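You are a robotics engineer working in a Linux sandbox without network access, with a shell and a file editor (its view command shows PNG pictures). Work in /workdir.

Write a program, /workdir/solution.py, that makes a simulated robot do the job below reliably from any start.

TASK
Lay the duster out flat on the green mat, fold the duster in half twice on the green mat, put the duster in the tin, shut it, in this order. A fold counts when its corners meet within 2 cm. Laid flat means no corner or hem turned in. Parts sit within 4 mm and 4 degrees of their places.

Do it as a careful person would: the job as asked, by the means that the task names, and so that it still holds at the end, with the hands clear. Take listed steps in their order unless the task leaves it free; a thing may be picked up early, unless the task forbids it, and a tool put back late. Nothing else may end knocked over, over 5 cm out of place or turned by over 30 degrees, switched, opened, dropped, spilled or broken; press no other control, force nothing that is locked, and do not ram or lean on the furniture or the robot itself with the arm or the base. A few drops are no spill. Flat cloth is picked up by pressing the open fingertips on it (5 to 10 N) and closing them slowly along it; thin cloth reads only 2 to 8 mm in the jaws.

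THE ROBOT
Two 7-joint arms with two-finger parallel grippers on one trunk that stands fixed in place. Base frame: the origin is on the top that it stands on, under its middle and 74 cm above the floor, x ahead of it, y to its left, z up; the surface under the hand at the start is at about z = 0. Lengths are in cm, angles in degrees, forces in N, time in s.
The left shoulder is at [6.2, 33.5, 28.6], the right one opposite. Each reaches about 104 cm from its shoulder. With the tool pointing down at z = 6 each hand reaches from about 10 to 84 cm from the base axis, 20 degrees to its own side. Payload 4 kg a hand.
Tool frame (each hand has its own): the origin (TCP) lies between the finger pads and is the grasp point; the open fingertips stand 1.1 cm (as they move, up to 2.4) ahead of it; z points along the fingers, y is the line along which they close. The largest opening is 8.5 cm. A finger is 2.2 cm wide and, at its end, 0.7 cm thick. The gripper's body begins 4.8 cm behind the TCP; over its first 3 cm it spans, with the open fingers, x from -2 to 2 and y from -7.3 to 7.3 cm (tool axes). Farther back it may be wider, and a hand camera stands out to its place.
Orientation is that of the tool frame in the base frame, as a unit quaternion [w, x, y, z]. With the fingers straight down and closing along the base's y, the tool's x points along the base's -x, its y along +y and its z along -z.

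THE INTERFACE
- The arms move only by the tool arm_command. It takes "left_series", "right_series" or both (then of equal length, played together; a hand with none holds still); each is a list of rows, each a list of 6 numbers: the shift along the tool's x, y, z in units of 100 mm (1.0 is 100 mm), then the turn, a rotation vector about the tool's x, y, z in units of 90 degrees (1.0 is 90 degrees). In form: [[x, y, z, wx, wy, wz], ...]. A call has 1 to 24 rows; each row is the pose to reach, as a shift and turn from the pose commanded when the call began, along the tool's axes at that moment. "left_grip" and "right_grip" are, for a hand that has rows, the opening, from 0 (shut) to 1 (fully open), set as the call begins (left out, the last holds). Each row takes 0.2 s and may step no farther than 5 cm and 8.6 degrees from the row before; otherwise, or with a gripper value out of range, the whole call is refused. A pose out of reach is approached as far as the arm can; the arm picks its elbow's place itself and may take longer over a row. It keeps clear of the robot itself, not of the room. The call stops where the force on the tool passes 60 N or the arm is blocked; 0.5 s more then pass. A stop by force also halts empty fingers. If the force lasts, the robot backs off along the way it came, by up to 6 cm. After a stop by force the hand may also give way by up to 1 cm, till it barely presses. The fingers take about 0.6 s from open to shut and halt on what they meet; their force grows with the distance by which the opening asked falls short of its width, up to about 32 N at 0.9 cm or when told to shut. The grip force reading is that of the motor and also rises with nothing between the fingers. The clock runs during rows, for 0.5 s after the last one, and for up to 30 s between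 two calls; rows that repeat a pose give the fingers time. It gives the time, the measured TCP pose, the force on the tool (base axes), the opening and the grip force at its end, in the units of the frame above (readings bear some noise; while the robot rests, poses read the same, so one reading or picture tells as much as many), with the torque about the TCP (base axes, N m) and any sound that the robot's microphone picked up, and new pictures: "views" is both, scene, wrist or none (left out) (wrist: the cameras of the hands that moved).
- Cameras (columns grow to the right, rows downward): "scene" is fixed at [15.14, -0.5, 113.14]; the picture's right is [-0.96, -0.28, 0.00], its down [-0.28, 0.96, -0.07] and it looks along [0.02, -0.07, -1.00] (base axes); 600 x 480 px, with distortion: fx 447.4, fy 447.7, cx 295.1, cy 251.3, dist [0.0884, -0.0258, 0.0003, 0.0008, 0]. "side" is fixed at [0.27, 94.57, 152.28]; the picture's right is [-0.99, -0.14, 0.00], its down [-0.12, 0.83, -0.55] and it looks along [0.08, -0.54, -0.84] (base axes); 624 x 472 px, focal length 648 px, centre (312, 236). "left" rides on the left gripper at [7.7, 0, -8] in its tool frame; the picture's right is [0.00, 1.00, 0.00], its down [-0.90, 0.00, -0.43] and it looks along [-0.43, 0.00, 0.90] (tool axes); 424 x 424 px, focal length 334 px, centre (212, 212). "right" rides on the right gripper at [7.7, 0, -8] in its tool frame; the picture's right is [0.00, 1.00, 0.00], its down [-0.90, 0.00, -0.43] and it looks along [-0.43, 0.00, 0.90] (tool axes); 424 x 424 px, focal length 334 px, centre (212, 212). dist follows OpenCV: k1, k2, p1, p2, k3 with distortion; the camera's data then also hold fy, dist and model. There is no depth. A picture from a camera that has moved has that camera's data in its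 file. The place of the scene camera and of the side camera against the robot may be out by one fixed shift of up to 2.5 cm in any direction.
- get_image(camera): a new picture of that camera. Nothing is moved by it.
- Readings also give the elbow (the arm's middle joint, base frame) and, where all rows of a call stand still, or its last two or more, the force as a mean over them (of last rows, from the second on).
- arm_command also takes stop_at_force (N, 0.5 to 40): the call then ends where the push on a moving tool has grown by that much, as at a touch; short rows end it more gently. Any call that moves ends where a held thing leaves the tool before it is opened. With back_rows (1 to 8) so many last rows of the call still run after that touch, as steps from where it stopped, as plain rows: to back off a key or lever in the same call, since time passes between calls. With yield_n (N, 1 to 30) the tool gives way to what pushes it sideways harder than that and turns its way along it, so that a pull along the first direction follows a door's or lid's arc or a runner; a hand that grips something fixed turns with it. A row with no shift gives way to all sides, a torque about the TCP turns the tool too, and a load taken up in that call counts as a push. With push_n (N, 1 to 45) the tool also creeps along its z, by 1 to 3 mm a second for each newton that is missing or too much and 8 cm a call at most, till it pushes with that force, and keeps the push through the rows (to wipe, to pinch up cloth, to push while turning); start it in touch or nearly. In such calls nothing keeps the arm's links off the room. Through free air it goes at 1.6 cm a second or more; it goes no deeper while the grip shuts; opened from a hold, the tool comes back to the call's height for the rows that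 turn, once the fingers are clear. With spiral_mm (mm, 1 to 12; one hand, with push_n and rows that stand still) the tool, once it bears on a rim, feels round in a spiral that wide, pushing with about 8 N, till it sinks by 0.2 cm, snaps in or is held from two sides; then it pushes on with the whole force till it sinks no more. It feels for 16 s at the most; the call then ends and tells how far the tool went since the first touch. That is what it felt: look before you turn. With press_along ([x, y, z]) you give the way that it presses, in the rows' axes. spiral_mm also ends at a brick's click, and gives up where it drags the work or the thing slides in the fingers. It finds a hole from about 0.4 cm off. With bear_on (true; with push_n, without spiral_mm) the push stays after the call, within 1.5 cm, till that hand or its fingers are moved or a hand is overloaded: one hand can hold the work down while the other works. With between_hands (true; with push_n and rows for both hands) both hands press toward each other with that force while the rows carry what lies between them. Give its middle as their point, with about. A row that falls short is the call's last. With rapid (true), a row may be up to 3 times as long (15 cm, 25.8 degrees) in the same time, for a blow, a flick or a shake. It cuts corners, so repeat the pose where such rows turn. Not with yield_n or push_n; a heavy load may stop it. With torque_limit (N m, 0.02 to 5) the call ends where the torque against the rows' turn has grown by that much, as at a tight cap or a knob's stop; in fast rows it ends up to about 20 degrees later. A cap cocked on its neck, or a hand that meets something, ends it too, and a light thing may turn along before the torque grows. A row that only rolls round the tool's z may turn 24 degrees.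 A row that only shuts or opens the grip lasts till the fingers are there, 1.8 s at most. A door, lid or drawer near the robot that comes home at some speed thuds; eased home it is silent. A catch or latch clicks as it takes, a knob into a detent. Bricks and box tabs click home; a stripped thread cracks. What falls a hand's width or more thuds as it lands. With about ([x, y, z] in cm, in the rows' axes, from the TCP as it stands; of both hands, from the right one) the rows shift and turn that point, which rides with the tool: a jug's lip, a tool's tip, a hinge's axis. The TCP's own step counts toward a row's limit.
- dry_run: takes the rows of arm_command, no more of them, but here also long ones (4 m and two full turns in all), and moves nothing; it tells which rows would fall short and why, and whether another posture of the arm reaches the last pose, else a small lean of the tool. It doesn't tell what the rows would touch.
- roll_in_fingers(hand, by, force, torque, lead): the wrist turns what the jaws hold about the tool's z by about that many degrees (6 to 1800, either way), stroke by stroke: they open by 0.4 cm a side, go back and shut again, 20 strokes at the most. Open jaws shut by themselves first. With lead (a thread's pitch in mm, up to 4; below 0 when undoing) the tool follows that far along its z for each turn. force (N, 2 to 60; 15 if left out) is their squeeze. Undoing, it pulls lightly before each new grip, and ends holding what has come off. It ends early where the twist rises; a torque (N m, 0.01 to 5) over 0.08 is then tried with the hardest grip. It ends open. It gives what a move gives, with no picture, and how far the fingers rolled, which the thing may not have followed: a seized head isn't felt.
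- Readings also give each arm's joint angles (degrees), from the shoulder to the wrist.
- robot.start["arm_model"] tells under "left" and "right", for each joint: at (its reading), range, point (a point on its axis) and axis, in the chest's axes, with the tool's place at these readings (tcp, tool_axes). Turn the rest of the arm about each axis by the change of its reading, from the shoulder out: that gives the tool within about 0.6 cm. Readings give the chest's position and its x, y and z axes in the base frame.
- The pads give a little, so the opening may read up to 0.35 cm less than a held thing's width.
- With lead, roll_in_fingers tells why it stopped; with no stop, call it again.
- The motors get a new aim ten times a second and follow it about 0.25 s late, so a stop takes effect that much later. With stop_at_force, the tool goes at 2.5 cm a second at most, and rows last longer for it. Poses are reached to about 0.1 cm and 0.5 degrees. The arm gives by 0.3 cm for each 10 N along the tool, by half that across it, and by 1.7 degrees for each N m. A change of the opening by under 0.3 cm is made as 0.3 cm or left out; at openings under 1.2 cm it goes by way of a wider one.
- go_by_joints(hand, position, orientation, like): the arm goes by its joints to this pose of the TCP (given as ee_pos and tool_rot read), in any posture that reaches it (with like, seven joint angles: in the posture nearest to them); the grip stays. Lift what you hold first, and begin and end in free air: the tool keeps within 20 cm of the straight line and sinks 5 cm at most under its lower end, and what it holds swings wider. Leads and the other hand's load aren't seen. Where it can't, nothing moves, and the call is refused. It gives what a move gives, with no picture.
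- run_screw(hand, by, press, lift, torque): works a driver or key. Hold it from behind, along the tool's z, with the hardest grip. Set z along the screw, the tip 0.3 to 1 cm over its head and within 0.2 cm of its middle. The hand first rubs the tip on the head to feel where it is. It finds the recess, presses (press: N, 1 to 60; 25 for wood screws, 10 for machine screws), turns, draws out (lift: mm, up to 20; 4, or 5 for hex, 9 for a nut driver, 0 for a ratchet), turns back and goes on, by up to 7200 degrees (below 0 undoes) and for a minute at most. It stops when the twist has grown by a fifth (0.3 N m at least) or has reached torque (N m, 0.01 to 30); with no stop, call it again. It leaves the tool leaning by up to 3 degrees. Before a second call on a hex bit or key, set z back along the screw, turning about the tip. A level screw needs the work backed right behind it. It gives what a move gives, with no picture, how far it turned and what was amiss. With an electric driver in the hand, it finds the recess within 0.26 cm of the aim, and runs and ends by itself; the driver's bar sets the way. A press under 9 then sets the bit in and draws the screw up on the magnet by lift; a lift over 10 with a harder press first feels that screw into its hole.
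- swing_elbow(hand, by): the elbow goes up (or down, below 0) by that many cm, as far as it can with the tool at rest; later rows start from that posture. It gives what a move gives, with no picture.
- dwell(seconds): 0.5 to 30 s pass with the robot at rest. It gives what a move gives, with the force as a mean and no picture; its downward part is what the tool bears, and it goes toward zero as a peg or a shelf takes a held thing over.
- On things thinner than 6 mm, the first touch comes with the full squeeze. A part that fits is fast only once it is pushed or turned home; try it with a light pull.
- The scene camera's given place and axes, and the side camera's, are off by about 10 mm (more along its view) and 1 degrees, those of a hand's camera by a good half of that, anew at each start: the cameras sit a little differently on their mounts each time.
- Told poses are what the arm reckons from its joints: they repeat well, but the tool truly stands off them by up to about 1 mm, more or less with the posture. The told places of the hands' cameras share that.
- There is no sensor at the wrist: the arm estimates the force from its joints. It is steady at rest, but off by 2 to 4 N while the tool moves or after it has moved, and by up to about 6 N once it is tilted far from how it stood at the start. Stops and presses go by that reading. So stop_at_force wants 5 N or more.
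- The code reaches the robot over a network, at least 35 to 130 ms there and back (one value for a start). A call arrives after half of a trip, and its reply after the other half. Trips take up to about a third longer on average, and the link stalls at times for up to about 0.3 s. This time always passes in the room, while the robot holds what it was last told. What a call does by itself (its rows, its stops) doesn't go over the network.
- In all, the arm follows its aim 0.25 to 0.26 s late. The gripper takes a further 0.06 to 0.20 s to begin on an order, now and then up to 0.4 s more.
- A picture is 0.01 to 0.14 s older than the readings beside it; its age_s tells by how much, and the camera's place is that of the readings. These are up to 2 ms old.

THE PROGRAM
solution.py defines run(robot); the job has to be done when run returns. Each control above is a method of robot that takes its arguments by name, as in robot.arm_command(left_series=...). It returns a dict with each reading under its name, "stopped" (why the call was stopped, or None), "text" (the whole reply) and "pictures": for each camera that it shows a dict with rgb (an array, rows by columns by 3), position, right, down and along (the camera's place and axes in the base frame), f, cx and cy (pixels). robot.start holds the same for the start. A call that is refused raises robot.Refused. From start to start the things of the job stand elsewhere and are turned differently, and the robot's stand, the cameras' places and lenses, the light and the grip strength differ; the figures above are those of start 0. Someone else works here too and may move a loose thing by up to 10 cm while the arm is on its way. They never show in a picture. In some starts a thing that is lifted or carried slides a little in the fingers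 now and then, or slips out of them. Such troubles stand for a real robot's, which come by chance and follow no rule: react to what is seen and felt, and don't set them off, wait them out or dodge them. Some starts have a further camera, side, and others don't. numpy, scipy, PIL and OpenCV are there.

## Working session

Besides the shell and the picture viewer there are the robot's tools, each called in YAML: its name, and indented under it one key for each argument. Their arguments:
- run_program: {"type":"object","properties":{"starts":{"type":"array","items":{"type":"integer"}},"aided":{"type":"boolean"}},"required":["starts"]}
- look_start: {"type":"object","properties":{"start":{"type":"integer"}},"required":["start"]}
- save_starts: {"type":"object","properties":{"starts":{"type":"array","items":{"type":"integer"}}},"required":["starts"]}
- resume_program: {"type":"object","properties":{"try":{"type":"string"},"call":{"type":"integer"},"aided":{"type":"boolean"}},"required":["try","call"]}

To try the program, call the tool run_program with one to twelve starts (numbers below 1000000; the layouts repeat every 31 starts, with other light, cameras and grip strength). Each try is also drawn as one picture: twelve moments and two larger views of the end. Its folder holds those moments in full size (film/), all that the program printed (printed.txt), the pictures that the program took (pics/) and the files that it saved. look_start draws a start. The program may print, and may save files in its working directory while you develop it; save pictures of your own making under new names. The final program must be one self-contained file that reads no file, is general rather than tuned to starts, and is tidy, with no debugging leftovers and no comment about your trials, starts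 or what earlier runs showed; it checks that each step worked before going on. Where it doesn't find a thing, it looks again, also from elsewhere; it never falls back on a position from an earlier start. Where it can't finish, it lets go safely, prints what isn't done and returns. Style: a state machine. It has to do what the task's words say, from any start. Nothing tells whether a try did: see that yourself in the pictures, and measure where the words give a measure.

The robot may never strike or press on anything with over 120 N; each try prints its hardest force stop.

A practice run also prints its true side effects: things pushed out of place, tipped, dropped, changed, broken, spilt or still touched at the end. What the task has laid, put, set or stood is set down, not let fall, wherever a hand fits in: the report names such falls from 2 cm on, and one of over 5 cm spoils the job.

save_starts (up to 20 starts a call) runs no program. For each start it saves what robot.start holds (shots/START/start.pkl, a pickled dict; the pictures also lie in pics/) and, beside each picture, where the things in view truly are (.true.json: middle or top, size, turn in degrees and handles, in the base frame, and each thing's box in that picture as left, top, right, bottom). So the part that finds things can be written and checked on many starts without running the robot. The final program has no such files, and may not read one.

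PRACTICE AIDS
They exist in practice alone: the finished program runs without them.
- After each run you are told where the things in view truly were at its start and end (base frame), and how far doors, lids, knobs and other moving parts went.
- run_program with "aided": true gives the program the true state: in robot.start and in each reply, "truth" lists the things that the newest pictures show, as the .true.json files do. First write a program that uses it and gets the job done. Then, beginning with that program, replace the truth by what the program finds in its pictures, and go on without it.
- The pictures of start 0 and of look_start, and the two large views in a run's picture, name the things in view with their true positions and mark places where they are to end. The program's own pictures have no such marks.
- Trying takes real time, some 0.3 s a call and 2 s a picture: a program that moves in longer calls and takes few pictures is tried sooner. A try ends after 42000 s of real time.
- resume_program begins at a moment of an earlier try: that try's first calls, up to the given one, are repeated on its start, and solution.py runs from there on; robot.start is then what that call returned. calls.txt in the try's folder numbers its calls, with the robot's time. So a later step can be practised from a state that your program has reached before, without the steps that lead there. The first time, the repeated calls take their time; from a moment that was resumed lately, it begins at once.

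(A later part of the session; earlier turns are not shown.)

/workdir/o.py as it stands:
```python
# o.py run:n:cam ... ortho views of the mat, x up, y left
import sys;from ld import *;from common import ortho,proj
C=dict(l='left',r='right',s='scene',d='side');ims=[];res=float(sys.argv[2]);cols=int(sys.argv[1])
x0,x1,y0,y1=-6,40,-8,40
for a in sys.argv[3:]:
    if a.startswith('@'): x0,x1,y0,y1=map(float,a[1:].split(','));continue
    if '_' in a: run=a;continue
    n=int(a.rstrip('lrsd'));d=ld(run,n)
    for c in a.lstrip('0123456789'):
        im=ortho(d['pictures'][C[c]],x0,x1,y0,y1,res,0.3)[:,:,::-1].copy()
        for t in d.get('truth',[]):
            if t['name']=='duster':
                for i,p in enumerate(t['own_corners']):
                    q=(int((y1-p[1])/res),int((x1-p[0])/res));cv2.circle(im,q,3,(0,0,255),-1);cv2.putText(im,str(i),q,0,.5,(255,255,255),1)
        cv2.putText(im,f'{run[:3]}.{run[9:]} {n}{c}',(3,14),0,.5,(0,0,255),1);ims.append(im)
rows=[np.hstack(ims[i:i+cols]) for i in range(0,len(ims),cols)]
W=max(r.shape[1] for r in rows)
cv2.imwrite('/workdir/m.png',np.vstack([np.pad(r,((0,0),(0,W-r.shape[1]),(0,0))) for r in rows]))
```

run_program:
  starts: [8,1,35,31,66,94]
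  aided: true

```text
start 8: the program ran to its end; ended at 212 s after 94 calls; force stops 0; side effects: pc cloth is still touched; picture: runs/015_start8/film.png
truly, at the start (base frame, cm): duster middle [9.6, -16.4, 2.0], its own corners [[4.8, -12.3, 0.2], [8.7, -26.4, 0.5], [11.3, -25.2, 2.4], [14.7, -4.0, 0.2]], 33% lying open; green mat top [15.0, 17.0, 0.2], turned -90.0 degrees; tin top [34.8, -1.2, 0.6], turned 165.0 degrees; tin middle [34.8, -1.2, 2.7], turned 165.0 degrees; tin lid middle [37.7, -36.8, 1.8], turned -156.0 degrees
truly, at the end (base frame, cm): duster middle [9.6, 5.4, 5.3], its own corners [[11.8, 12.5, 0.5], [2.2, 8.9, 11.5], [6.7, -4.1, 0.8], [16.9, 12.9, 0.5]], 27% lying open; green mat top [15.0, 17.0, 0.2], turned -90.0 degrees; tin top [47.8, -9.2, 0.4], turned 179.0 degrees; tin middle [47.8, -9.2, 2.5], turned 179.0 degrees; tin lid middle [37.7, -36.8, 1.8], turned -156.0 degrees; screen rest middle [23.5, 46.5, 0.6], turned -90.0 degrees; yellow scrap tray middle [8.0, 45.5, 1.3], turned -90.0 degrees
the duster slipped out of the fingers

start 1: the program ran to its end; ended at 89 s after 33 calls; force stops 0; side effects: none; picture: runs/015_start1/film.png
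truly, at the start (base frame, cm): duster middle [5.0, -14.7, 1.8], its own corners [[0.4, -10.9, 0.1], [0.7, -24.5, 0.1], [6.0, -25.1, 3.4], [10.7, -6.0, 0.1]], 35% lying open; green mat top [15.0, 17.0, 0.2], turned -90.0 degrees; tin top [43.7, -6.2, 0.5], turned 14.0 degrees; tin middle [43.8, -6.2, 2.6], turned 14.0 degrees; tin lid middle [40.9, -32.4, 1.8], turned -85.0 degrees
truly, at the end (base frame, cm): duster middle [5.0, -14.7, 1.8], its own corners [[0.4, -10.9, 0.1], [0.7, -24.5, 0.1], [6.0, -25.1, 3.4], [10.7, -6.0, 0.1]], 35% lying open; green mat top [15.0, 17.0, 0.2], turned -90.0 degrees; tin top [47.7, -9.0, 0.4], turned -1.0 degrees; tin middle [47.7, -9.0, 2.5], turned -1.0 degrees; tin lid middle [40.9, -32.4, 1.8], turned -85.0 degrees
the duster's corner is not where it was

start 35: the program ran to its end; ended at 93 s after 34 calls; force stops 0; side effects: none; picture: runs/015_start35/film.png
truly, at the start (base frame, cm): duster middle [9.5, -15.5, 1.7], its own corners [[5.4, -13.0, 0.1], [11.1, -24.6, 0.6], [14.1, -25.8, 0.5], [13.3, -2.4, 0.1]], 39% lying open; green mat top [15.0, 17.0, 0.2], turned -90.0 degrees; tin top [41.3, -15.0, 0.4], turned -140.0 degrees; tin middle [41.3, -15.0, 2.5], turned -140.0 degrees; tin lid middle [27.8, -41.8, 1.8], turned -78.0 degrees
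truly, at the end (base frame, cm): duster middle [9.5, -15.5, 1.7], its own corners [[5.4, -13.0, 0.1], [11.1, -24.6, 0.6], [14.1, -25.8, 0.5], [13.3, -2.4, 0.1]], 39% lying open; green mat top [15.0, 17.0, 0.2], turned -90.0 degrees; tin top [50.8, -18.2, 0.4], turned -149.0 degrees; tin middle [50.8, -18.2, 2.5], turned -149.0 degrees; tin lid middle [27.8, -41.8, 1.8], turned -78.0 degrees
the left hand does not get through

start 31: the program ran to its end; ended at 201 s after 93 calls; force stops 0; side effects: pc cloth is still touched; picture: runs/015_start31/film.png
truly, at the start (base frame, cm): duster middle [10.2, -13.2, 2.0], its own corners [[6.0, -10.5, 0.1], [10.5, -23.5, 0.1], [14.7, -23.5, 0.1], [12.4, -1.9, 0.3]], 33% lying open; green mat top [15.0, 17.0, 0.2], turned -90.0 degrees; tin top [44.9, -7.2, 0.4], turned 54.0 degrees; tin middle [44.9, -7.2, 2.5], turned 54.0 degrees; tin lid middle [33.5, -42.2, 1.8], turned 7.0 degrees
truly, at the end (base frame, cm): duster middle [24.8, -6.1, 21.5], its own corners [[32.8, 1.2, 30.3], [12.1, -8.7, 29.5], [14.4, -10.1, 6.9], [31.3, 2.4, 11.1]], 19% lying open; green mat top [15.0, 17.0, 0.2], turned -90.0 degrees; tin top [48.9, -10.4, 0.4], turned 68.0 degrees; tin middle [48.9, -10.4, 2.5], turned 68.0 degrees; tin lid middle [33.5, -42.2, 1.8], turned 7.0 degrees
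the duster slipped out of the fingers

start 66: the program ran to its end; ended at 194 s after 80 calls; force stops 0; side effects: pc cloth is still touched; picture: runs/015_start66/film.png
truly, at the start (base frame, cm): duster middle [9.5, -15.5, 1.7], its own corners [[5.4, -13.0, 0.1], [11.1, -24.6, 0.6], [14.1, -25.8, 0.5], [13.3, -2.4, 0.1]], 39% lying open; green mat top [15.0, 17.0, 0.2], turned -90.0 degrees; tin top [41.3, -15.0, 0.4], turned -140.0 degrees; tin middle [41.3, -15.0, 2.5], turned -140.0 degrees; tin lid middle [27.8, -41.8, 1.8], turned -78.0 degrees
truly, at the end (base frame, cm): duster middle [30.9, -3.2, 14.1], its own corners [[35.5, 2.3, 23.8], [25.1, -0.3, 10.3], [31.1, -3.6, 0.1], [33.6, -0.1, 4.1]], 15% lying open; green mat top [15.0, 17.0, 0.2], turned -90.0 degrees; tin top [49.4, -15.2, 0.4], turned -170.0 degrees; tin middle [49.4, -15.2, 2.5], turned -170.0 degrees; tin lid middle [27.8, -41.8, 1.8], turned -78.0 degrees
the duster slipped out of the fingers

start 94: the program ran to its end; ended at 92 s after 34 calls; force stops 0; side effects: none; picture: runs/015_start94/film.png
truly, at the start (base frame, cm): duster middle [5.0, -14.7, 1.8], its own corners [[0.4, -10.9, 0.1], [0.7, -24.5, 0.1], [6.0, -25.1, 3.4], [10.7, -6.0, 0.1]], 35% lying open; green mat top [15.0, 17.0, 0.2], turned -90.0 degrees; tin top [43.7, -6.2, 0.5], turned 14.0 degrees; tin middle [43.8, -6.2, 2.6], turned 14.0 degrees; tin lid middle [40.9, -32.4, 1.8], turned -85.0 degrees
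truly, at the end (base frame, cm): duster middle [5.0, -14.7, 1.8], its own corners [[0.4, -10.9, 0.1], [0.7, -24.5, 0.1], [6.0, -25.1, 3.4], [10.7, -6.0, 0.1]], 35% lying open; green mat top [15.0, 17.0, 0.2], turned -90.0 degrees; tin top [47.6, -8.7, 0.4], turned -3.0 degrees; tin middle [47.6, -8.7, 2.5], turned -3.0 degrees; tin lid middle [40.9, -32.4, 1.8], turned -85.0 degrees
the duster's corner is not where it was
```

```bash
cd /workdir; cat lg.py; sed -n '/MARK first/,$p' runs/015_start8/log.txt | sed -E "s/ 'e'.*//; s/ e \[.*//; s/\{'.*lies.*//" | cut -c1-190
```

```text
# compact log: lg.py run from to
import sys,re
L=open(f'/workdir/runs/{sys.argv[1]}/log.txt').read().split('\n');a,b=int(sys.argv[2]),int(sys.argv[3]);n=0;out=''
for l in L:
    m=re.match(r'(\d+) \w+ t=(\S+) real=\d+ (\{.*?\})(.*)',l)
    if m:
        n=int(m[1])
        if a<=n<=b:
            o=re.sub(r"'views': '\w+',? ?|'position.*\]|[{}']",'',m[3]);o=re.sub(r'(\.\d\d)\d+',r'\1',o)
            out+=f"\n{n} t{m[2]} {o} "+('STOP' if 'stopped in' in m[4] and 'force on the tool ch' in m[4] else m[4].strip()[:150])
    elif a<=n<=b:
        if re.match(r'    [lr] ',l): out+=' |'+re.sub(r',| q .*','',l.strip()) if len(sys.argv)<5 else ' |'+l.strip().replace(',','')
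        elif l.startswith('  margin'): out+=' M'+l.split()[1]
        elif l.startswith('    T'): out+='\n   '+l.strip().replace(',','')
        else: out+=' # '+l
print(out)
MARK first
  margin 3.7 at 14 of 15 {'left': [15.0, -2.0, 11.0, -103.0, -1.0, -6.0]}
32 arm_ t=89.5 real=286 {'left_grip': 0.4235294117647059}  
    l [14.82, -1.77, 13.51] F [-0.7, 0.1, 1.8] w 3.6 0.1 q [100, 26, 30, 113, -12, 50, 39]
33 arm_ t=90.2 real=289 {'views': 'wrist'}  
    l [14.87, -1.72, 13.52] F [-0.5, 0.0, 1.5] w 3.6 0.0 q [100, 26, 30, 113, -12, 50, 39]
    T [[4.8, -12.3, 0.2], [8.7, -26.4, 0.5], [11.3, -25.2, 2.4], [14.7, -4.0, 0.2]] top 5.8 open 0.33 
  margin 0.6 at 2 of 3 {'left': [14.0, -6.0, 4.0, -103.0, -1.0, -6.0]}
34 arm_ t=91.4 real=293 {}  
    l [13.48, -6.53, 6.62] F [0.0, 0.7, 0.7] w 3.6 0.1 q [99, 37, 26, 109, -19, 44, 41]
  margin 0.5 at 0 of 2 {'left': [14.0, -6.0, 1.0, -103.0, -1.0, -6.0]}
35 arm_ t=92.3 real=297 {'left_grip': 0.4235294117647059}  
    l [13.52, -6.49, 3.57] F [-0.8, 0.7, 1.9] w 3.6 0.0 q [97, 41, 24, 109, -21, 40, 43]
36 arm_ t=93.8 real=313 {'stop_at_force': 5} stopped in row 4 (left hand): the force on the tool changed by as much as was asked; the commanded pose now li 
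    l [13.48, -6.62, 2.57] F [-0.3, 0.5, 2.0] w 3.6 0.4 q [97, 42, 23, 110, -21, 38, 42]
37 arm_ t=94.9 real=328 {'push_n': 9.4}  
    l [13.47, -6.61, 2.52] F [0.1, 1.5, 10.4] w 3.6 1.1 q [97, 42, 23, 110, -21, 38, 43]
38 arm_ t=97.7 real=366 {'left_grip': 0.0, 'push_n': 9.4}  
    l [13.39, -6.66, 2.65] F [-1.0, 1.1, 7.7] w 0.0 33.9 q [97, 42, 23, 110, -21, 38, 42]
  margin 0.5 at 0 of 2 {'left': [14.0, -6.0, 6.0, -103.0, -1.0, -6.0]}
39 arm_ t=98.6 real=379 {'left_grip': 0.4235294117647059}  
    l [13.59, -6.43, 8.3] F [1.0, -0.1, 0.2] w 3.6 0.0 q [98, 35, 26, 108, -16, 46, 39]
40 arm_ t=99.7 real=384 {'left_grip': 0.4235294117647059}  
    l [14.66, -1.62, 13.52] F [0.8, -0.1, 0.4] w 3.6 0.1 q [100, 25, 30, 114, -12, 50, 40]
41 arm_ t=100.4 real=388 {'views': 'wrist'}  
    l [14.69, -1.62, 13.49] F [0.8, -0.2, 0.4] w 3.6 0.0 q [100, 25, 30, 113, -12, 50, 40]
    T [[4.7, -12.3, 0.2], [8.7, -26.4, 0.5], [12.2, -25.9, 0.7], [15.6, -3.3, 0.1]] top 5.9 open 0.36 
  margin 0.6 at 2 of 3 {'left': [14.0, -6.0, 4.0, -102.0, -1.0, -6.0]}
42 arm_ t=101.6 real=392 {}  
    l [14.45, -5.73, 6.58] F [-0.9, 0.6, 0.6] w 3.6 0.1 q [97, 37, 25, 110, -17, 43, 40]
  margin 0.6 at 0 of 2 {'left': [14.0, -6.0, 1.0, -102.0, -1.0, -6.0]}
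43 arm_ t=102.5 real=395 {'left_grip': 0.4235294117647059}  
    l [14.43, -5.76, 3.62] F [-0.1, 0.1, 1.1] w 3.6 0.1 q [96, 40, 24, 111, -20, 39, 42]
44 arm_ t=104.0 real=408 {'stop_at_force': 5} stopped in row 4 (left hand): the force on the tool changed by as much as was asked; the commanded pose now li 
    l [14.41, -5.78, 2.58] F [0.7, 0.8, 2.5] w 3.6 0.1 q [95, 42, 23, 111, -20, 37, 43]
45 arm_ t=105.1 real=423 {'push_n': 8.6}  
    l [14.42, -5.83, 2.54] F [0.7, 2.5, 9.2] w 3.6 0.4 q [95, 42, 22, 111, -20, 37, 43]
46 arm_ t=111.7 real=518 {'left_grip': 0.0, 'push_n': 8.6}  
    l [14.37, -5.89, 2.65] F [-1.2, 1.6, 9.9] w 0.36 7.6 q [95, 41, 22, 111, -20, 36, 43]
  margin 1.5 at 0 of 12 {'left': [29.0, 13.0, 2.0, -123.0, 0.0, 0.0]}
47 arm_ t=114.9 real=574 {'views': 'wrist'}  
    l [28.91, 13.21, 4.51] F [-0.8, -0.4, 0.6] w 0.14 41.6 q [47, 29, 8, 133, -12, 19, 94]
    T [[6.4, 0.5, 0.5], [14.4, -13.4, 0.2], [30.3, -10.1, 2.1], [28.2, 13.6, 0.4]] top 4.4 open 0.53 
48 get_ t=None real=576 {'camera': 'scene'}  
    T [[6.4, 0.5, 0.5], [14.4, -13.4, 0.2], [30.3, -10.1, 2.1], [28.2, 13.6, 0.4]] top 4.4 open 0.53 
  margin 4.8 at 7 of 11 {'right': [26.0, -9.0, 12.0, -15.0, -19.0, 5.0]}
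49 arm_ t=118.5 real=625 {'right_grip': 1.0}  
    r [25.6, -8.93, 13.88] F [2.6, -1.5, 0.9] w 8.53 0.1 q [-56, -46, -90, 130, -44, 45, -24]
50 arm_ t=119.3 real=636 {'views': 'wrist'}  
    r [25.6, -8.93, 13.88] F [2.6, -1.5, 0.8] w 8.53 0.1 q [-56, -46, -90, 130, -44, 45, -24]
    T [[6.4, 0.5, 0.5], [14.4, -13.4, 0.2], [30.3, -10.1, 2.1], [28.2, 13.6, 0.4]] top 4.4 open 0.53 
tip 2 [ 30.3 -10.1] [ 30.3 -10.1] 0.96
  margin 5.3 at 0 of 20 {'right': [31.0, -13.0, 11.0, 111.0, 0.0, 0.0]}
51 arm_ t=123.9 real=696 {'right_grip': 0.4235294117647059}  
    r [31.31, -12.6, 13.6] F [2.8, -1.0, 2.3] w 3.56 0.0 q [-111, -22, -136, 122, -23, 44, 101]
52 arm_ t=124.7 real=708 {'views': 'wrist'}  
    r [31.29, -12.58, 13.64] F [3.2, -0.8, 2.3] w 3.56 0.0 q [-110, -22, -135, 122, -23, 44, 101]
    T [[6.4, 0.5, 0.5], [14.4, -13.4, 0.2], [30.3, -10.1, 2.1], [28.2, 13.6, 0.4]] top 4.4 open 0.53 
53 arm_ t=125.8 real=724 {}  
    r [29.62, -8.38, 6.54] F [3.4, -1.9, -0.3] w 3.56 0.0 q [-112, -32, -145, 124, -33, 33, 103]
54 arm_ t=126.8 real=735 {'right_grip': 0.4235294117647059}  
    r [29.62, -8.36, 3.61] F [-0.1, -1.3, 0.8] w 3.56 0.0 q [-116, -36, -150, 126, -39, 28, 109]
55 arm_ t=128.3 real=752 {'stop_at_force': 5} stopped in row 4 (right hand): the force on the tool changed by as much as was asked; the commanded pose now l 
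    r [29.66, -8.31, 2.46] F [1.0, -0.9, 0.6] w 3.6 0.4 q [-118, -37, -152, 126, -41, 26, 111]
56 arm_ t=129.4 real=764 {'push_n': 8.3}  
    r [29.67, -8.31, 2.42] F [0.3, -1.2, 9.7] w 3.6 1.3 q [-118, -37, -153, 126, -41, 26, 111]
57 arm_ t=132.2 real=802 {'right_grip': 0.0, 'push_n': 8.3}  
    r [29.7, -8.32, 2.56] F [1.9, -2.5, 7.8] w 0.25 38.6 q [-118, -37, -152, 126, -41, 26, 111]
MARK lay1
  margin 2.9 at 2 of 17 {'right': [18.0, 7.0, 32.0, 135.0, 0.0, 0.0], 'left': [18.0, 27.0, 32.0, -123.0, 0.0, 0.0]}
58 arm_ t=136.1 real=871 {'views': 'wrist'}  
    l [18.03, 27.06, 34.39] F [0.2, -0.2, 0.0] w 0.14 41.6 q [52, -27, 12, 118, 6, 88, 82]
    r [17.93, 7.01, 33.9] F [0.8, -1.4, -0.5] w 0.25 38.9 q [-84, -17, -144, 83, -10, 83, 75]
    T [[14.5, 26.4, 6.4], [18.7, 11.7, 9.1], [19.6, 5.3, 32.2], [18.1, 28.1, 30.5]] top 32.5 open 0.15 
  margin 2.4 at 1 of 23 {'right': [52.0, 6.0, 2.0, 135.0, 0.0, 0.0], 'left': [52.0, 28.0, 2.0, -123.0, 0.0, 0.0]}
59 arm_ t=141.3 real=967 {'views': 'wrist'}  
    l [51.9, 27.53, 3.6] F [-0.6, 0.2, 0.2] w 0.14 41.9 q [26, 44, 29, 104, -31, 41, 144]
    r [51.9, 6.37, 3.67] F [2.1, -1.4, -0.6] w 0.25 38.9 q [-129, -58, -152, 68, -28, 60, 114]
    T [[25.5, 28.4, 0.5], [27.6, 11.6, 0.3], [53.6, 4.7, 1.9], [51.1, 28.5, 0.1]] top 3.1 open 0.77 
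60 arm_ t=142.8 real=1003 {'stop_at_force': 5} stopped in row 4 (right hand): the force on the tool changed by as much as was asked; the commanded pose now l 
    r [51.96, 6.39, 2.6] F [1.7, -3.5, 0.8] w 0.25 38.2 q [-129, -59, -152, 69, -29, 59, 115]
61 arm_ t=144.7 real=1030 {'right_grip': 0.47058823529411764, 'push_n': 3.4}  
    r [51.91, 6.39, 2.41] F [2.2, -2.0, 3.4] w 4.03 0.3 q [-128, -59, -152, 69, -28, 59, 114]
62 arm_ t=146.1 real=1053 {'stop_at_force': 5} stopped in row 4 (left hand): the force on the tool changed by as much as was asked; the commanded pose now li 
    l [52.02, 27.5, 2.86] F [-1.6, -0.4, 2.9] w 0.14 42.2 q [25, 45, 28, 103, -32, 40, 144]
63 arm_ t=148.0 real=1079 {'left_grip': 0.47058823529411764, 'push_n': 4.5}  
    l [51.98, 27.53, 2.49] F [-1.8, 0.5, 2.2] w 4.07 0.6 q [25, 45, 28, 104, -32, 39, 145]
64 arm_ t=149.9 real=1091 {}  
    l [51.96, 27.49, 12.4] F [-0.4, 0.3, 1.0] w 4.07 0.0 q [29, 36, 34, 100, -24, 53, 139]
    r [51.89, 6.43, 12.28] F [2.3, -2.8, 1.9] w 4.03 0.1 q [-128, -52, -149, 64, -26, 71, 112]
  margin 5.0 at 0 of 19 {'right': [37.0, -36.0, 28.0, 0.0, 0.0, 0.0]}
65 arm_ t=155.1 real=1108 {}  
    r [36.94, -36.04, 30.33] F [1.5, 1.2, 0.0] w 4.03 0.1 q [-115, -15, -90, 104, -16, 76, 29]
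  margin 6.7 at 0 of 9 {'left': [42.0, 21.0, 36.0, -120.0, 10.0, 17.0]}
66 arm_ t=157.7 real=1117 {'left_grip': 1.0}  
    l [42.55, 21.42, 37.88] F [-1.8, 0.0, 0.1] w 8.53 0.2 q [30, 16, 37, 81, -26, 98, 126]
67 arm_ t=158.4 real=1121 {'views': 'wrist'}  
    l [42.53, 21.43, 37.84] F [-1.7, 0.1, 0.2] w 8.53 0.1 q [30, 16, 37, 81, -26, 98, 126]
    T [[25.6, 28.5, 0.5], [27.6, 11.6, 0.3], [53.1, 3.6, 0.7], [51.1, 29.2, 0.1]] top 2.4 open 0.83 
MARK second
  margin 2.7 at 12 of 13 {'left': [23.0, 30.0, 11.0, -42.0, 9.0, -8.0]}
68 arm_ t=161.6 real=1131 {'left_grip': 0.4235294117647059}  
    l [23.89, 29.91, 13.5] F [-0.4, -0.3, 1.5] w 3.6 0.1 q [52, 10, 39, 139, -1, 44, 29]
69 arm_ t=162.4 real=1134 {'views': 'wrist'}  
    l [23.89, 29.9, 13.52] F [-0.4, -0.4, 1.6] w 3.6 0.1 q [52, 10, 39, 139, 0, 44, 29]
    T [[25.6, 28.5, 0.5], [27.6, 11.6, 0.3], [53.1, 3.6, 0.7], [51.1, 29.2, 0.1]] top 2.4 open 0.83 
70 arm_ t=163.6 real=1138 {}  
    l [27.5, 26.5, 6.53] F [-0.3, 0.8, 0.9] w 3.6 0.1 q [44, 27, 29, 136, -15, 32, 40]
71 arm_ t=164.5 real=1145 {'left_grip': 0.4235294117647059}  
    l [27.56, 26.55, 3.56] F [-0.3, 1.5, 1.6] w 3.6 0.1 q [40, 32, 24, 137, -19, 25, 43]
72 arm_ t=165.8 real=1167 {'stop_at_force': 5} stopped in row 4 (left hand): the force on the tool changed by as much as was asked; the commanded pose now li 
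    l [27.58, 26.58, 2.83] F [0.2, -0.7, 3.1] w 3.6 0.0 q [39, 34, 23, 138, -20, 23, 44]
73 arm_ t=166.9 real=1185 {'push_n': 9.1}  
    l [27.57, 26.57, 2.8] F [-0.2, 0.4, 10.1] w 3.6 0.2 q [39, 34, 23, 138, -20, 23, 44]
74 arm_ t=169.7 real=1241 {'left_grip': 0.0, 'push_n': 9.1}  
    l [27.55, 26.48, 2.92] F [-0.1, -1.1, 8.1] w 0.25 33.7 q [39, 34, 23, 138, -20, 23, 44]
75 arm_ t=170.8 real=1263 {}  
    l [27.57, 24.33, 4.16] F [-0.2, 0.3, 1.5] w 0.25 34.1 q [44, 32, 25, 136, -19, 28, 39]
  margin 1.3 at 31 of 33 {'right': [28.0, 8.0, 11.0, 226.0, 0.0, 0.0]}
76 arm_ t=177.0 real=1377 {'right_grip': 0.4235294117647059}  
    r [31.96, -12.62, 22.38] F [1.1, -4.4, 0.9] w 3.64 0.1 q [-101, -14, -125, 112, -14, 60, 101]
77 arm_ t=180.7 real=1445 {'right_grip': 0.4235294117647059}  
    r [27.72, 8.23, 13.66] F [0.9, -3.6, 0.8] w 3.64 0.1 q [-112, -32, -166, 97, -9, 52, 175]
78 arm_ t=181.5 real=1459 {'views': 'wrist'}  
    r [27.76, 8.15, 13.71] F [0.7, -3.6, 1.2] w 3.64 0.1 q [-112, -32, -166, 97, -9, 52, 175]
    T [[26.2, 25.7, 3.9], [27.6, 11.7, 0.3], [53.3, 4.1, 0.3], [49.6, 30.2, 0.4]] top 3.9 open 0.77 
  margin -0.5 at 2 of 3 {'right': [29.0, 9.0, 4.0, 227.0, 0.0, -0.0]}
79 arm_ t=182.7 real=1481 {}  
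    r [28.88, 9.38, 6.49] F [1.4, -1.3, 1.3] w 3.64 0.1 q [-115, -41, -170, 97, -10, 44, 176]
  margin 0.0 at 0 of 2 {'right': [29.0, 9.0, 1.0, 227.0, 0.0, 0.0]}
80 arm_ t=183.6 real=1499 {'right_grip': 0.4235294117647059}  
    r [28.92, 9.47, 3.67] F [2.3, -0.2, 1.2] w 3.64 0.0 q [-116, -43, -172, 98, -9, 39, 175]
  margin 0.2 at 0 of 4 {'right': [29.0, 9.0, -0.0, 227.0, 0.0, 0.0]}
81 arm_ t=185.0 real=1525 {'stop_at_force': 5} stopped in row 4 (right hand): the force on the tool changed by as much as was asked; the commanded pose now l 
    r [28.91, 9.52, 2.74] F [0.2, -2.6, 1.2] w 3.64 0.5 q [-116, -44, -172, 99, -9, 37, 176]
  margin 0.3 at 0 of 3 {'right': [29.0, 10.0, 0.0, 226.0, -0.0, -0.0]}
82 arm_ t=186.1 real=1548 {'push_n': 8.7}  
    r [28.93, 9.51, 2.68] F [-0.3, -4.5, 8.9] w 3.67 1.2 q [-116, -44, -172, 99, -10, 37, 176]
  margin 0.4 at 0 of 6 {'right': [29.0, 10.0, 0.0, 226.0, -0.0, -0.0]}
83 arm_ t=188.9 real=1609 {'right_grip': 0.0, 'push_n': 8.7}  
    r [28.94, 9.7, 2.85] F [2.1, -1.1, 8.5] w 0.0 33.6 q [-116, -44, -172, 99, -10, 37, 176]
  margin -0.4 at 1 of 2 {'right': [29.0, 9.0, 6.0, 227.0, 0.0, 0.0]}
84 arm_ t=189.9 real=1629 {'right_grip': 0.4235294117647059}  
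    r [28.92, 9.18, 8.18] F [0.0, -1.4, -1.5] w 3.6 0.1 q [-115, -39, -170, 97, -8, 45, 175]
85 arm_ t=191.1 real=1647 {'right_grip': 0.4235294117647059}  
    r [28.75, 9.24, 13.63] F [1.0, -1.7, -2.7] w 3.6 0.1 q [-114, -30, -170, 100, -6, 44, 173]
86 arm_ t=191.8 real=1661 {'views': 'wrist'}  
    r [28.75, 9.25, 13.59] F [1.0, -1.6, -2.8] w 3.6 0.1 q [-114, -30, -170, 100, -6, 44, 173]
    T [[26.2, 25.7, 3.9], [27.6, 11.7, 0.3], [52.4, 3.6, 0.5], [49.6, 30.1, 0.4]] top 3.9 open 0.77 
  margin 0.7 at 2 of 3 {'right': [28.0, 9.0, 4.0, 225.0, -4.0, -4.0]}
87 arm_ t=193.0 real=1680 {}  
    r [27.98, 9.25, 6.51] F [3.7, 1.0, 0.8] w 3.6 0.1 q [-113, -37, -170, 105, -9, 32, 172]
88 arm_ t=193.9 real=1696 {'right_grip': 0.4235294117647059}  
    r [27.92, 9.27, 3.63] F [2.6, -1.4, -0.1] w 3.6 0.2 q [-113, -40, -170, 106, -10, 28, 173]
89 arm_ t=195.3 real=1720 {'stop_at_force': 5} stopped in row 4 (right hand): the force on the tool changed by as much as was asked; the commanded pose now l 
    r [28.05, 9.25, 2.75] F [0.3, -2.9, 2.4] w 3.6 0.0 q [-113, -42, -171, 106, -10, 27, 173]
90 arm_ t=196.5 real=1742 {'push_n': 7.4}  
    r [28.05, 9.26, 2.73] F [0.5, -3.6, 6.7] w 3.6 0.9 q [-114, -42, -171, 106, -10, 27, 173]
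91 arm_ t=203.0 real=1875 {'right_grip': 0.0, 'push_n': 7.4}  
    r [28.09, 9.36, 2.91] F [-0.4, -2.1, 7.3] w 0.68 4.5 q [-114, -41, -171, 106, -10, 27, 174]
MARK lay2
  margin 2.1 at 0 of 19 {'left': [32.0, -1.0, 32.0, -115.0, 0.0, 0.0], 'right': [14.0, -8.0, 32.0, 155.0, 0.0, 0.0]}
92 arm_ t=208.2 real=1974 {'views': 'wrist'}  
    l [31.11, -1.85, 34.24] F [-20.1, -6.1, 0.9] w 0.29 34.6 q [59, 17, 8, 80, -4, 84, 66]
    r [14.64, -7.83, 34.2] F [21.7, 5.6, -1.2] w 0.22 41.2 q [-78, 7, -150, 106, 5, 79, 81]
    T [[31.9, -0.4, 33.5], [12.6, -4.7, 27.2], [11.9, -14.0, 9.1], [34.6, -7.1, 10.6]] top 33.5 open 0.15 
  margin 2.3 at 22 of 25 {'left': [21.0, 31.0, 2.0, -115.0, 24.0, 0.0], 'right': [1.0, 24.0, 2.0, 135.0, 16.0, -24.0]}
93 arm_ t=212.3 real=2051 {} stopped in row 13 (left hand): the held thing left the tool; the commanded pose is now the measured one 
    l [28.48, 16.01, 19.12] F [0.0, 0.8, 1.6] w 0.0 15.3 q [48, 5, 11, 126, 0, 48, 76]
    r [5.26, 7.56, 18.99] F [2.3, -2.4, -0.1] w 0.22 41.4 q [-71, -24, -149, 103, -16, 58, 85]
TROUBLE the duster slipped out of the fingers
94 get_ t=None real=2053 {'camera': 'scene'}  
    T [[11.8, 12.5, 0.6], [2.1, 8.9, 11.5], [6.7, -4.1, 0.8], [16.9, 12.9, 0.5]] top 17.3 open 0.27 
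```

```bash
cd /workdir; python3 lg.py 015_start31 31 100 | cut -c1-260; python3 lg.py 015_start66 31 100 | cut -c1-260
```

```text
31 t81.0   |r [36.95 -35.99 30.22] F [-1.4 0.3 0.1] w 2.99 0.0 # MARK first M1.1
32 t85.8 left_grip: 0.42  |l [14.65 -20.96 13.59] F [0.3 0.1 0.7] w 3.6 0.1 M1.0
33 t86.5   |l [14.65 -20.95 13.58] F [0.1 -0.5 0.6] w 3.6 0.1
   T [[6.0 -10.5 0.1] [10.5 -23.5 0.1] [14.7 -23.5 0.1] [12.4 -1.9 0.3]] top 5.4 open 0.33
34 t87.7   |l [14.67 -20.88 6.53] F [1.3 -0.6 -0.9] w 3.6 0.1
35 t88.6 left_grip: 0.42  |l [14.52 -20.93 3.67] F [-1.3 -1.2 1.0] w 3.6 0.1
36 t90.2 stop_at_force: 5 STOP |l [14.63 -20.96 2.47] F [0.6 -1.5 1.7] w 3.6 0.1
37 t91.4 push_n: 8.5  |l [14.65 -20.97 2.43] F [0.2 -0.7 7.7] w 3.6 0.7
38 t94.5 left_grip: 0.0, push_n: 8.5  |l [14.58 -21.02 2.55] F [-1.1 -1.4 7.1] w 0.24 32.4 M2.4
39 t96.8   |l [26.32 -14.91 3.91] F [0.1 -1.4 0.1] w 0.24 32.3
   T [[6.2 -10.7 0.1] [10.2 -26.0 0.1] [26.6 -17.1 2.1] [12.5 -1.9 0.3]] top 5.3 open 0.4
40 t98.5 stop_at_force: 5 STOP |l [26.33 -14.96 2.68] F [0.2 -1.6 1.6] w 0.24 32.6
41 t100.4 left_grip: 0.47, push_n: 4.1  |l [26.42 -14.92 2.62] F [-0.8 -1.5 4.4] w 4.05 0.4
42 t101.7   |l [26.38 -14.91 12.55] F [0.1 -1.0 -0.5] w 4.05 0.1
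43 tNone camera: scene 
   T [[6.2 -10.7 0.1] [10.2 -26.0 0.2] [28.1 -17.1 0.3] [12.5 -1.9 0.3]] top 5.2 open 0.42 M3.4
44 t105.6 left_grip: 1.0  |l [20.69 -6.3 15.26] F [0.7 -1.8 0.1] w 8.52 0.1
45 t109.4 left_grip: 1.0  |l [14.84 2.26 13.78] F [0.0 -2.7 -0.7] w 8.52 0.0
46 t110.1   |l [14.84 2.25 13.8] F [0.0 -2.7 -0.8] w 8.52 0.1
   T [[6.2 -10.7 0.1] [10.2 -26.0 0.2] [28.1 -17.1 0.3] [12.5 -1.9 0.3]] top 5.2 open 0.42 # tip 3 [12.5 -1.9] [10.6 -1.9] 0.3 M3.2
47 t113.5 left_grip: 0.42  |l [13.01 -3.93 13.42] F [0.9 0.4 1.1] w 3.55 0.0
48 t114.3   |l [13.02 -3.92 13.47] F [0.8 0.0 1.1] w 3.55 0.0
   T [[6.2 -10.7 0.1] [10.2 -26.0 0.2] [28.1 -17.1 0.3] [12.5 -1.9 0.3]] top 5.2 open 0.42
49 t115.6   |l [12.42 -2.76 6.44] F [1.3 -1.3 0.1] w 3.55 0.1
50 t116.5 left_grip: 0.42  |l [12.38 -2.76 3.53] F [1.4 -1.8 1.1] w 3.55 0.1 M0.9
51 t117.9 stop_at_force: 5 STOP |l [12.42 -2.82 2.74] F [1.8 -0.6 1.0] w 3.55 0.1
52 t119.1 push_n: 8.6  |l [12.38 -2.92 2.65] F [-0.2 -0.4 8.5] w 3.6 1.5
53 t121.6 left_grip: 0.0, push_n: 8.6  |l [12.47 -2.96 2.75] F [0.9 -1.5 9.1] w 0.24 38.7
54 t122.8   |l [15.5 -3.8 3.92] F [0.8 -1.3 0.6] w 0.24 39.1
55 tNone camera: scene 
   T [[5.9 -10.6 0.1] [10.2 -26.0 0.1] [28.1 -17.2 0.3] [15.5 -3.7 2.3]] top 4.9 open 0.41 M3.7
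56 t126.8 right_grip: 1.0  |r [29.36 -21.83 13.82] F [0.6 -0.8 0.2] w 8.52 0.0
57 t127.6   |r [29.38 -21.86 13.83] F [0.7 -0.8 0.1] w 8.52 0.1
   T [[5.9 -10.6 0.1] [10.2 -26.0 0.1] [28.1 -17.2 0.3] [15.5 -3.7 2.3]] top 4.9 open 0.41 # tip 2 [ 28.1 -17.2] [ 28.  -17.2] 0.84 M1.9
58 t131.3 right_grip: 0.42  |r [28.22 -18.81 15.21] F [-1.5 -0.9 1.1] w 3.67 0.1
59 t134.5 right_grip: 0.42  |r [27.15 -15.69 13.5] F [-0.3 -0.2 0.3] w 3.67 0.0
60 t135.2   |r [27.18 -15.67 13.48] F [-0.1 -0.1 0.3] w 3.67 0.1
   T [[5.9 -10.6 0.1] [10.2 -26.0 0.1] [28.1 -17.2 0.3] [15.5 -3.7 2.3]] top 4.9 open 0.41 M1.0
61 t136.6   |r [27.09 -15.54 6.42] F [-0.1 -0.2 0.6] w 3.67 0.0 M0.8
62 t137.6 right_grip: 0.42  |r [27.21 -15.55 3.54] F [0.0 0.8 2.7] w 3.67 0.1
63 t139.0 stop_at_force: 5 STOP |r [27.12 -15.51 2.5] F [-0.8 -1.0 2.0] w 3.64 0.0
64 t140.2 push_n: 10.2  |r [27.14 -15.49 2.49] F [-1.5 -1.3 9.7] w 3.67 1.2
65 t143.5 right_grip: 0.0, push_n: 10.2  |r [26.98 -15.63 2.62] F [-3.6 -3.2 10.3] w 0.24 39.0 # MARK lay1 M2.0
66 t147.9   |l [15.4 2.42 14.84] F [0.0 -1.2 1.6] w 0.24 39.0 |r [25.14 -10.82 14.53] F [-1.3 -2.0 -1.0] w 0.24 38.9
67 t151.2   |l [18.04 26.95 34.26] F [-0.2 -0.7 -0.6] w 0.24 38.4 |r [18.22 7.11 34.26] F [-1.6 -0.1 -1.6] w 0.24 38.6
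   T [[19.3 28.1 10.4] [16.7 6.9 8.3] [19.6 5.8 34.0] [17.5 26.5 32.7]] top 34.5 open 0.19 M2.7
68 t156.6   |l [52.18 27.7 3.85] F [-0.3 -1.2 -0.6] w 0.24 39.7 |r [52.08 6.18 3.9] F [-1.7 -0.4 0.8] w 0.24 39.1
   T [[31.0 30.3 0.3] [27.7 5.8 0.3] [53.5 4.9 3.6] [51.7 27.3 2.3]] top 4.1 open 0.81
69 t158.3 stop_at_force: 5 STOP |r [52.18 6.19 2.72] F [-2.1 -1.3 1.4] w 0.24 39.5
70 t160.2 right_grip: 0.47, push_n: 4.8  |r [52.12 6.26 2.36] F [-1.6 -1.9 3.9] w 4.08 0.8
71 t161.7 stop_at_force: 5 STOP |l [52.25 27.73 2.8] F [0.4 -1.0 0.6] w 0.24 38.6
72 t163.6 left_grip: 0.47, push_n: 4.0  |l [52.2 27.71 2.34] F [-0.9 -1.2 5.0] w 4.08 0.2
73 t164.9   |l [52.12 27.69 12.17] F [1.2 -1.2 -1.0] w 4.05 0.0 |r [52.13 6.18 12.44] F [-1.2 -0.9 0.6] w 4.05 0.0 M5.0
74 t168.7   |r [36.96 -35.99 30.16] F [-1.9 1.0 1.1] w 4.05 0.0 M5.7
75 t171.3 left_grip: 1.0  |l [43.57 20.7 37.88] F [1.0 -2.3 -1.5] w 8.52 0.1
76 t172.0   |l [43.61 20.71 37.82] F [1.1 -2.3 -1.4] w 8.52 0.0
   T [[31.2 30.5 0.3] [27.7 5.9 0.3] [53.8 3.5 1.9] [53.5 27.3 0.2]] top 2.7 open 0.88 # MARK second M3.7
77 t175.2 left_grip: 0.42  |l [29.33 33.82 13.52] F [0.2 -1.4 1.4] w 3.55 0.0
78 t176.0   |l [29.35 33.81 13.56] F [0.0 -1.4 1.2] w 3.55 0.1
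   T [[31.2 30.5 0.3] [27.7 5.9 0.3] [53.8 3.5 1.9] [53.5 27.3 0.2]] top 2.7 open 0.88
79 t177.2   |l [32.27 29.3 6.55] F [0.1 -0.3 -0.3] w 3.55 0.0
80 t178.1 left_grip: 0.42  |l [32.33 29.32 3.63] F [0.6 -1.3 1.5] w 3.6 0.2
81 t179.5 stop_at_force: 5 STOP |l [32.25 29.4 2.68] F [0.1 -0.3 1.8] w 3.6 0.3
82 t180.7 push_n: 9.0  |l [32.23 29.38 2.64] F [-0.9 -0.1 9.2] w 3.64 1.1
83 t183.5 left_grip: 0.0, push_n: 9.0  |l [32.22 29.34 2.79] F [-2.1 -1.8 8.4] w 0.2 36.6
84 t184.4   |l [32.06 27.21 3.98] F [1.2 -0.2 -0.8] w 0.2 36.3 M7.3
85 t187.6 right_grip: 0.42  |r [25.39 4.48 13.61] F [-1.2 -1.9 -0.2] w 3.64 0.0
86 t188.3   |r [25.37 4.43 13.62] F [-1.8 -2.0 -0.1] w 3.64 0.1
   T [[30.8 30.2 0.5] [27.0 7.2 0.3] [53.7 3.3 1.7] [52.8 27.8 0.1]] top 3.3 open 0.84
87 t189.7   |r [28.98 8.54 6.57] F [-2.3 -1.3 2.8] w 3.64 0.0
88 t190.6 right_grip: 0.42  |r [29.05 8.62 3.62] F [-1.7 0.9 0.3] w 3.64 0.0
89 t192.0 stop_at_force: 5 STOP |r [28.94 8.55 2.66] F [-1.3 0.6 2.3] w 3.64 0.0
90 t193.2 push_n: 7.8  |r [28.95 8.58 2.63] F [-2.8 -1.6 8.4] w 3.64 0.2
91 t196.1 right_grip: 0.0, push_n: 7.8  |r [29.04 8.67 2.74] F [-1.6 -1.1 8.0] w 0.12 38.2 # MARK lay2 M2.4
92 t201.1   |l [32.36 -0.87 34.29] F [-0.1 0.1 0.1] w 0.2 37.2 |r [13.56 -7.98 34.1] F [-0.9 -0.7 -1.6] w 0.03 38.9
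   T [[32.9 1.2 30.3] [12.1 -8.7 29.5] [14.4 -10.9 7.0] [31.1 2.3 11.0]] top 33.2 open 0.19 # TROUBLE the duster slipped out of the fingers
93 tNone camera: scene 
   T [[32.8 1.2 30.3] [12.1 -8.7 29.5] [14.5 -10.4 6.9] [31.2 2.3 11.1]] top 33.2 open 0.19 # 

31 t85.4   |r [36.91 -36.08 30.3] F [-0.1 0.0 0.1] w 3.0 0.1 # MARK first M1.8
32 t89.4 left_grip: 0.42  |l [12.93 -2.64 13.59] F [0.0 -0.9 -0.8] w 3.6 0.1
33 t90.1   |l [12.92 -2.64 13.59] F [-0.3 -0.8 -0.9] w 3.6 0.1
   T [[5.4 -13.0 0.1] [11.1 -24.6 0.6] [14.1 -25.8 0.5] [13.3 -2.4 0.1]] top 5.5 open 0.39 M0.8
34 t91.3   |l [13.2 -5.23 6.55] F [0.6 0.0 -0.3] w 3.6 0.0 M0.7
35 t92.3 left_grip: 0.42  |l [13.27 -5.28 3.65] F [0.2 -1.0 -0.2] w 3.57 0.1
36 t93.8 stop_at_force: 5 STOP |l [13.23 -5.27 2.54] F [0.3 0.7 1.8] w 3.6 0.1
37 t95.0 push_n: 7.3  |l [13.23 -5.3 2.51] F [-0.1 2.2 8.0] w 3.6 0.4
38 t97.8 left_grip: 0.0, push_n: 7.3  |l [13.23 -5.38 2.62] F [-0.1 0.4 8.3] w 0.21 18.9 M1.8
39 t101.6   |l [28.91 13.18 4.48] F [0.1 -0.3 1.4] w 0.15 18.7
   T [[12.2 -2.4 0.2] [8.0 -13.3 0.2] [34.6 -9.5 0.1] [30.7 14.6 2.7]] top 4.0 open 0.73
40 tNone camera: scene 
   T [[12.2 -2.4 0.2] [8.0 -13.3 0.2] [34.7 -9.4 0.1] [30.7 14.6 2.7]] top 4.0 open 0.73 M4.2
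41 t104.1 right_grip: 1.0  |r [29.85 -9.39 13.8] F [-0.8 -0.9 -0.6] w 8.52 0.0
42 t104.9   |r [29.88 -9.42 13.83] F [-1.0 -0.7 -0.5] w 8.52 0.1
   T [[12.2 -2.3 0.2] [8.0 -13.3 0.2] [34.7 -9.4 0.1] [30.7 14.6 2.8]] top 4.1 open 0.73 # tip 2 [34.7 -9.4] [34.6 -9.4] 1.0 M4.6
43 t109.9 right_grip: 0.42  |r [36.77 -10.8 13.55] F [-0.3 -0.3 1.7] w 3.57 0.2
44 t110.7   |r [36.77 -10.85 13.55] F [-0.7 -0.4 1.4] w 3.57 0.1
   T [[12.2 -2.3 0.2] [8.0 -13.3 0.2] [34.7 -9.4 0.1] [30.7 14.6 2.8]] top 4.1 open 0.73
45 t111.9   |r [32.59 -8.03 6.61] F [0.8 0.5 -0.5] w 3.57 0.2
46 t112.9 right_grip: 0.42  |r [32.62 -7.99 3.55] F [-0.1 -0.8 -0.2] w 3.57 0.1
47 t114.5 stop_at_force: 5 STOP |r [32.66 -8.02 2.46] F [-0.2 -0.9 0.0] w 3.6 0.1
48 t115.6 push_n: 7.3  |r [32.69 -7.98 2.42] F [-1.5 -2.0 9.4] w 3.63 1.5
49 t118.6 right_grip: 0.0, push_n: 7.3  |r [32.71 -7.93 2.53] F [-0.7 -1.2 6.8] w 0.24 23.1 # MARK lay1 M3.0
50 t122.6   |l [40.06 27.09 34.28] F [0.3 -0.4 -0.3] w 0.15 18.8 |r [40.17 7.1 33.78] F [-0.1 -1.2 -0.3] w 0.24 23.2
   T [[44.3 28.2 11.1] [40.5 7.0 8.3] [41.9 5.2 32.3] [41.9 28.5 32.5]] top 33.0 open 0.17 M2.0
51 t128.0   |l [14.88 27.46 33.03] F [2.0 -2.4 0.2] w 0.15 18.6 |r [13.99 6.24 33.33] F [0.0 0.5 0.3] w 0.24 23.3
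   T [[16.0 27.4 9.4] [11.8 6.1 7.7] [15.7 4.4 31.9] [15.9 29.1 30.9]] top 32.2 open 0.16 M2.1
52 t131.2   |l [31.96 27.83 21.97] F [0.5 -1.7 -0.9] w 0.15 18.5 |r [31.83 6.33 21.89] F [-0.3 0.4 0.0] w 0.24 23.3
53 t134.2   |l [51.98 27.73 3.73] F [0.4 -0.3 -0.2] w 0.15 17.3 |r [51.94 6.27 3.74] F [-0.6 0.0 -0.3] w 0.24 22.5
   T [[27.8 24.6 0.8] [26.8 5.3 0.6] [53.7 4.4 2.3] [53.8 29.1 1.9]] top 3.4 open 0.78
54 t135.8 stop_at_force: 5 STOP |r [52.01 6.3 2.65] F [-0.3 -0.8 2.2] w 0.24 23.3
55 t137.8 right_grip: 0.47, push_n: 3.7  |r [52.0 6.23 2.37] F [-0.2 -0.4 4.2] w 4.08 0.4
56 t139.3 stop_at_force: 5 STOP |l [51.95 27.7 2.61] F [0.5 -0.5 0.5] w 0.15 18.1
57 t141.2 left_grip: 0.47, push_n: 4.1  |l [52.02 27.71 2.39] F [-0.9 -1.4 4.8] w 3.99 1.0
58 t143.2   |l [51.89 27.66 12.02] F [-0.4 -0.4 -0.4] w 3.96 0.1 |r [52.03 6.21 12.38] F [0.2 0.2 -0.8] w 4.05 0.0 M5.5
59 t147.5   |r [37.03 -36.15 30.24] F [-0.3 -0.3 0.1] w 4.05 0.0 M6.7
60 t149.9 left_grip: 1.0  |l [42.51 21.46 37.9] F [0.0 -0.5 -0.1] w 8.49 0.0
61 t150.7   |l [42.53 21.48 37.83] F [0.1 -1.0 -0.2] w 8.49 0.0
   T [[27.8 24.6 0.8] [26.8 5.4 0.6] [53.7 4.2 0.9] [53.5 30.5 0.1]] top 2.1 open 0.83 # MARK second M2.1
62 t154.0 left_grip: 0.42  |l [25.16 29.65 13.6] F [0.9 -1.0 -0.8] w 3.6 0.1
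63 t154.7   |l [25.15 29.68 13.61] F [1.1 -0.9 -0.9] w 3.6 0.2
   T [[27.8 24.6 0.8] [26.8 5.4 0.6] [53.7 4.2 0.9] [53.5 30.5 0.1]] top 2.1 open 0.83
64 t156.7   |l [29.13 26.23 6.7] F [-0.1 -1.6 -1.4] w 3.6 0.1
65 t157.7 left_grip: 0.42  |l [29.02 26.17 3.56] F [0.5 -2.7 -0.7] w 3.6 0.0
66 t159.0 stop_at_force: 5 STOP |l [29.17 26.12 2.79] F [-0.9 -0.8 0.0] w 3.6 0.1
67 t160.2 push_n: 6.8  |l [29.15 26.13 2.74] F [0.0 -1.7 7.4] w 3.63 0.3
68 t166.8 left_grip: 0.0, push_n: 6.8  |l [29.28 26.24 2.9] F [2.9 1.5 9.3] w 0.27 11.1
69 t167.9   |l [29.1 23.93 4.14] F [0.7 0.7 -1.3] w 0.27 11.1 M2.4
70 t171.7 right_grip: 0.42  |r [33.34 -12.15 22.23] F [0.0 -0.9 0.8] w 3.63 0.1
71 t175.3 right_grip: 0.42  |r [30.23 8.58 13.62] F [-0.2 -0.1 0.0] w 3.63 0.1
72 t176.1   |r [30.22 8.56 13.65] F [-0.1 -0.1 -0.1] w 3.63 0.1
   T [[26.8 23.2 0.6] [26.2 6.8 0.6] [53.6 4.6 0.8] [51.5 31.7 0.1]] top 2.8 open 0.78
73 t177.3   |r [27.98 8.29 6.61] F [0.9 0.1 -0.1] w 3.63 0.0
74 t178.3 right_grip: 0.42  |r [28.07 8.25 3.53] F [-0.8 -0.5 1.7] w 3.63 0.1
75 t179.9 stop_at_force: 5 STOP |r [28.07 8.31 2.66] F [1.1 0.3 0.8] w 3.69 0.3
76 t181.1 push_n: 9.2  |r [28.06 8.32 2.62] F [-0.8 -2.8 9.9] w 3.69 0.5
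77 t187.6 right_grip: 0.0, push_n: 9.2  |r [28.22 8.35 2.76] F [1.0 -2.7 9.2] w 0.21 9.8 # MARK lay2 M2.0
78 t192.0   |l [32.18 -1.32 34.33] F [-3.7 -1.9 -0.6] w 0.27 10.7 |r [13.89 -8.05 34.01] F [3.5 0.6 -0.3] w 0.12 7.4
   T [[33.8 1.6 28.0] [13.8 -6.3 29.3] [15.6 -9.6 6.7] [33.7 -2.3 8.3]] top 32.9 open 0.17 M2.3
79 t194.0  stopped in row 4 (right hand): the held thing left the tool; the commanded pose is now the measured one |l [33.37 -0.84 29.96] F [-0.1 -0.9 -0.4] w 0.27 10.7 |r [12.78 -8.4 29.87] F [0.0 -0.7 0.9] w 0.0 0.0 # TROUBLE the duster slipped out of the fi
80 tNone camera: scene 
   T [[35.3 2.4 23.7] [24.5 -0.1 10.5] [31.5 -3.6 0.1] [33.8 -0.5 4.1]] top 28.6 open 0.15 # 
```

```bash
cd /workdir; python3 o.py 3 0.1 @-4,48,-28,24 015_start8 48s 015_start66 40s 015_start31 55s @14,66,-9,43 015_start8 67l 015_start66 61l 015_start31 76l
```

```text
(no output)
```

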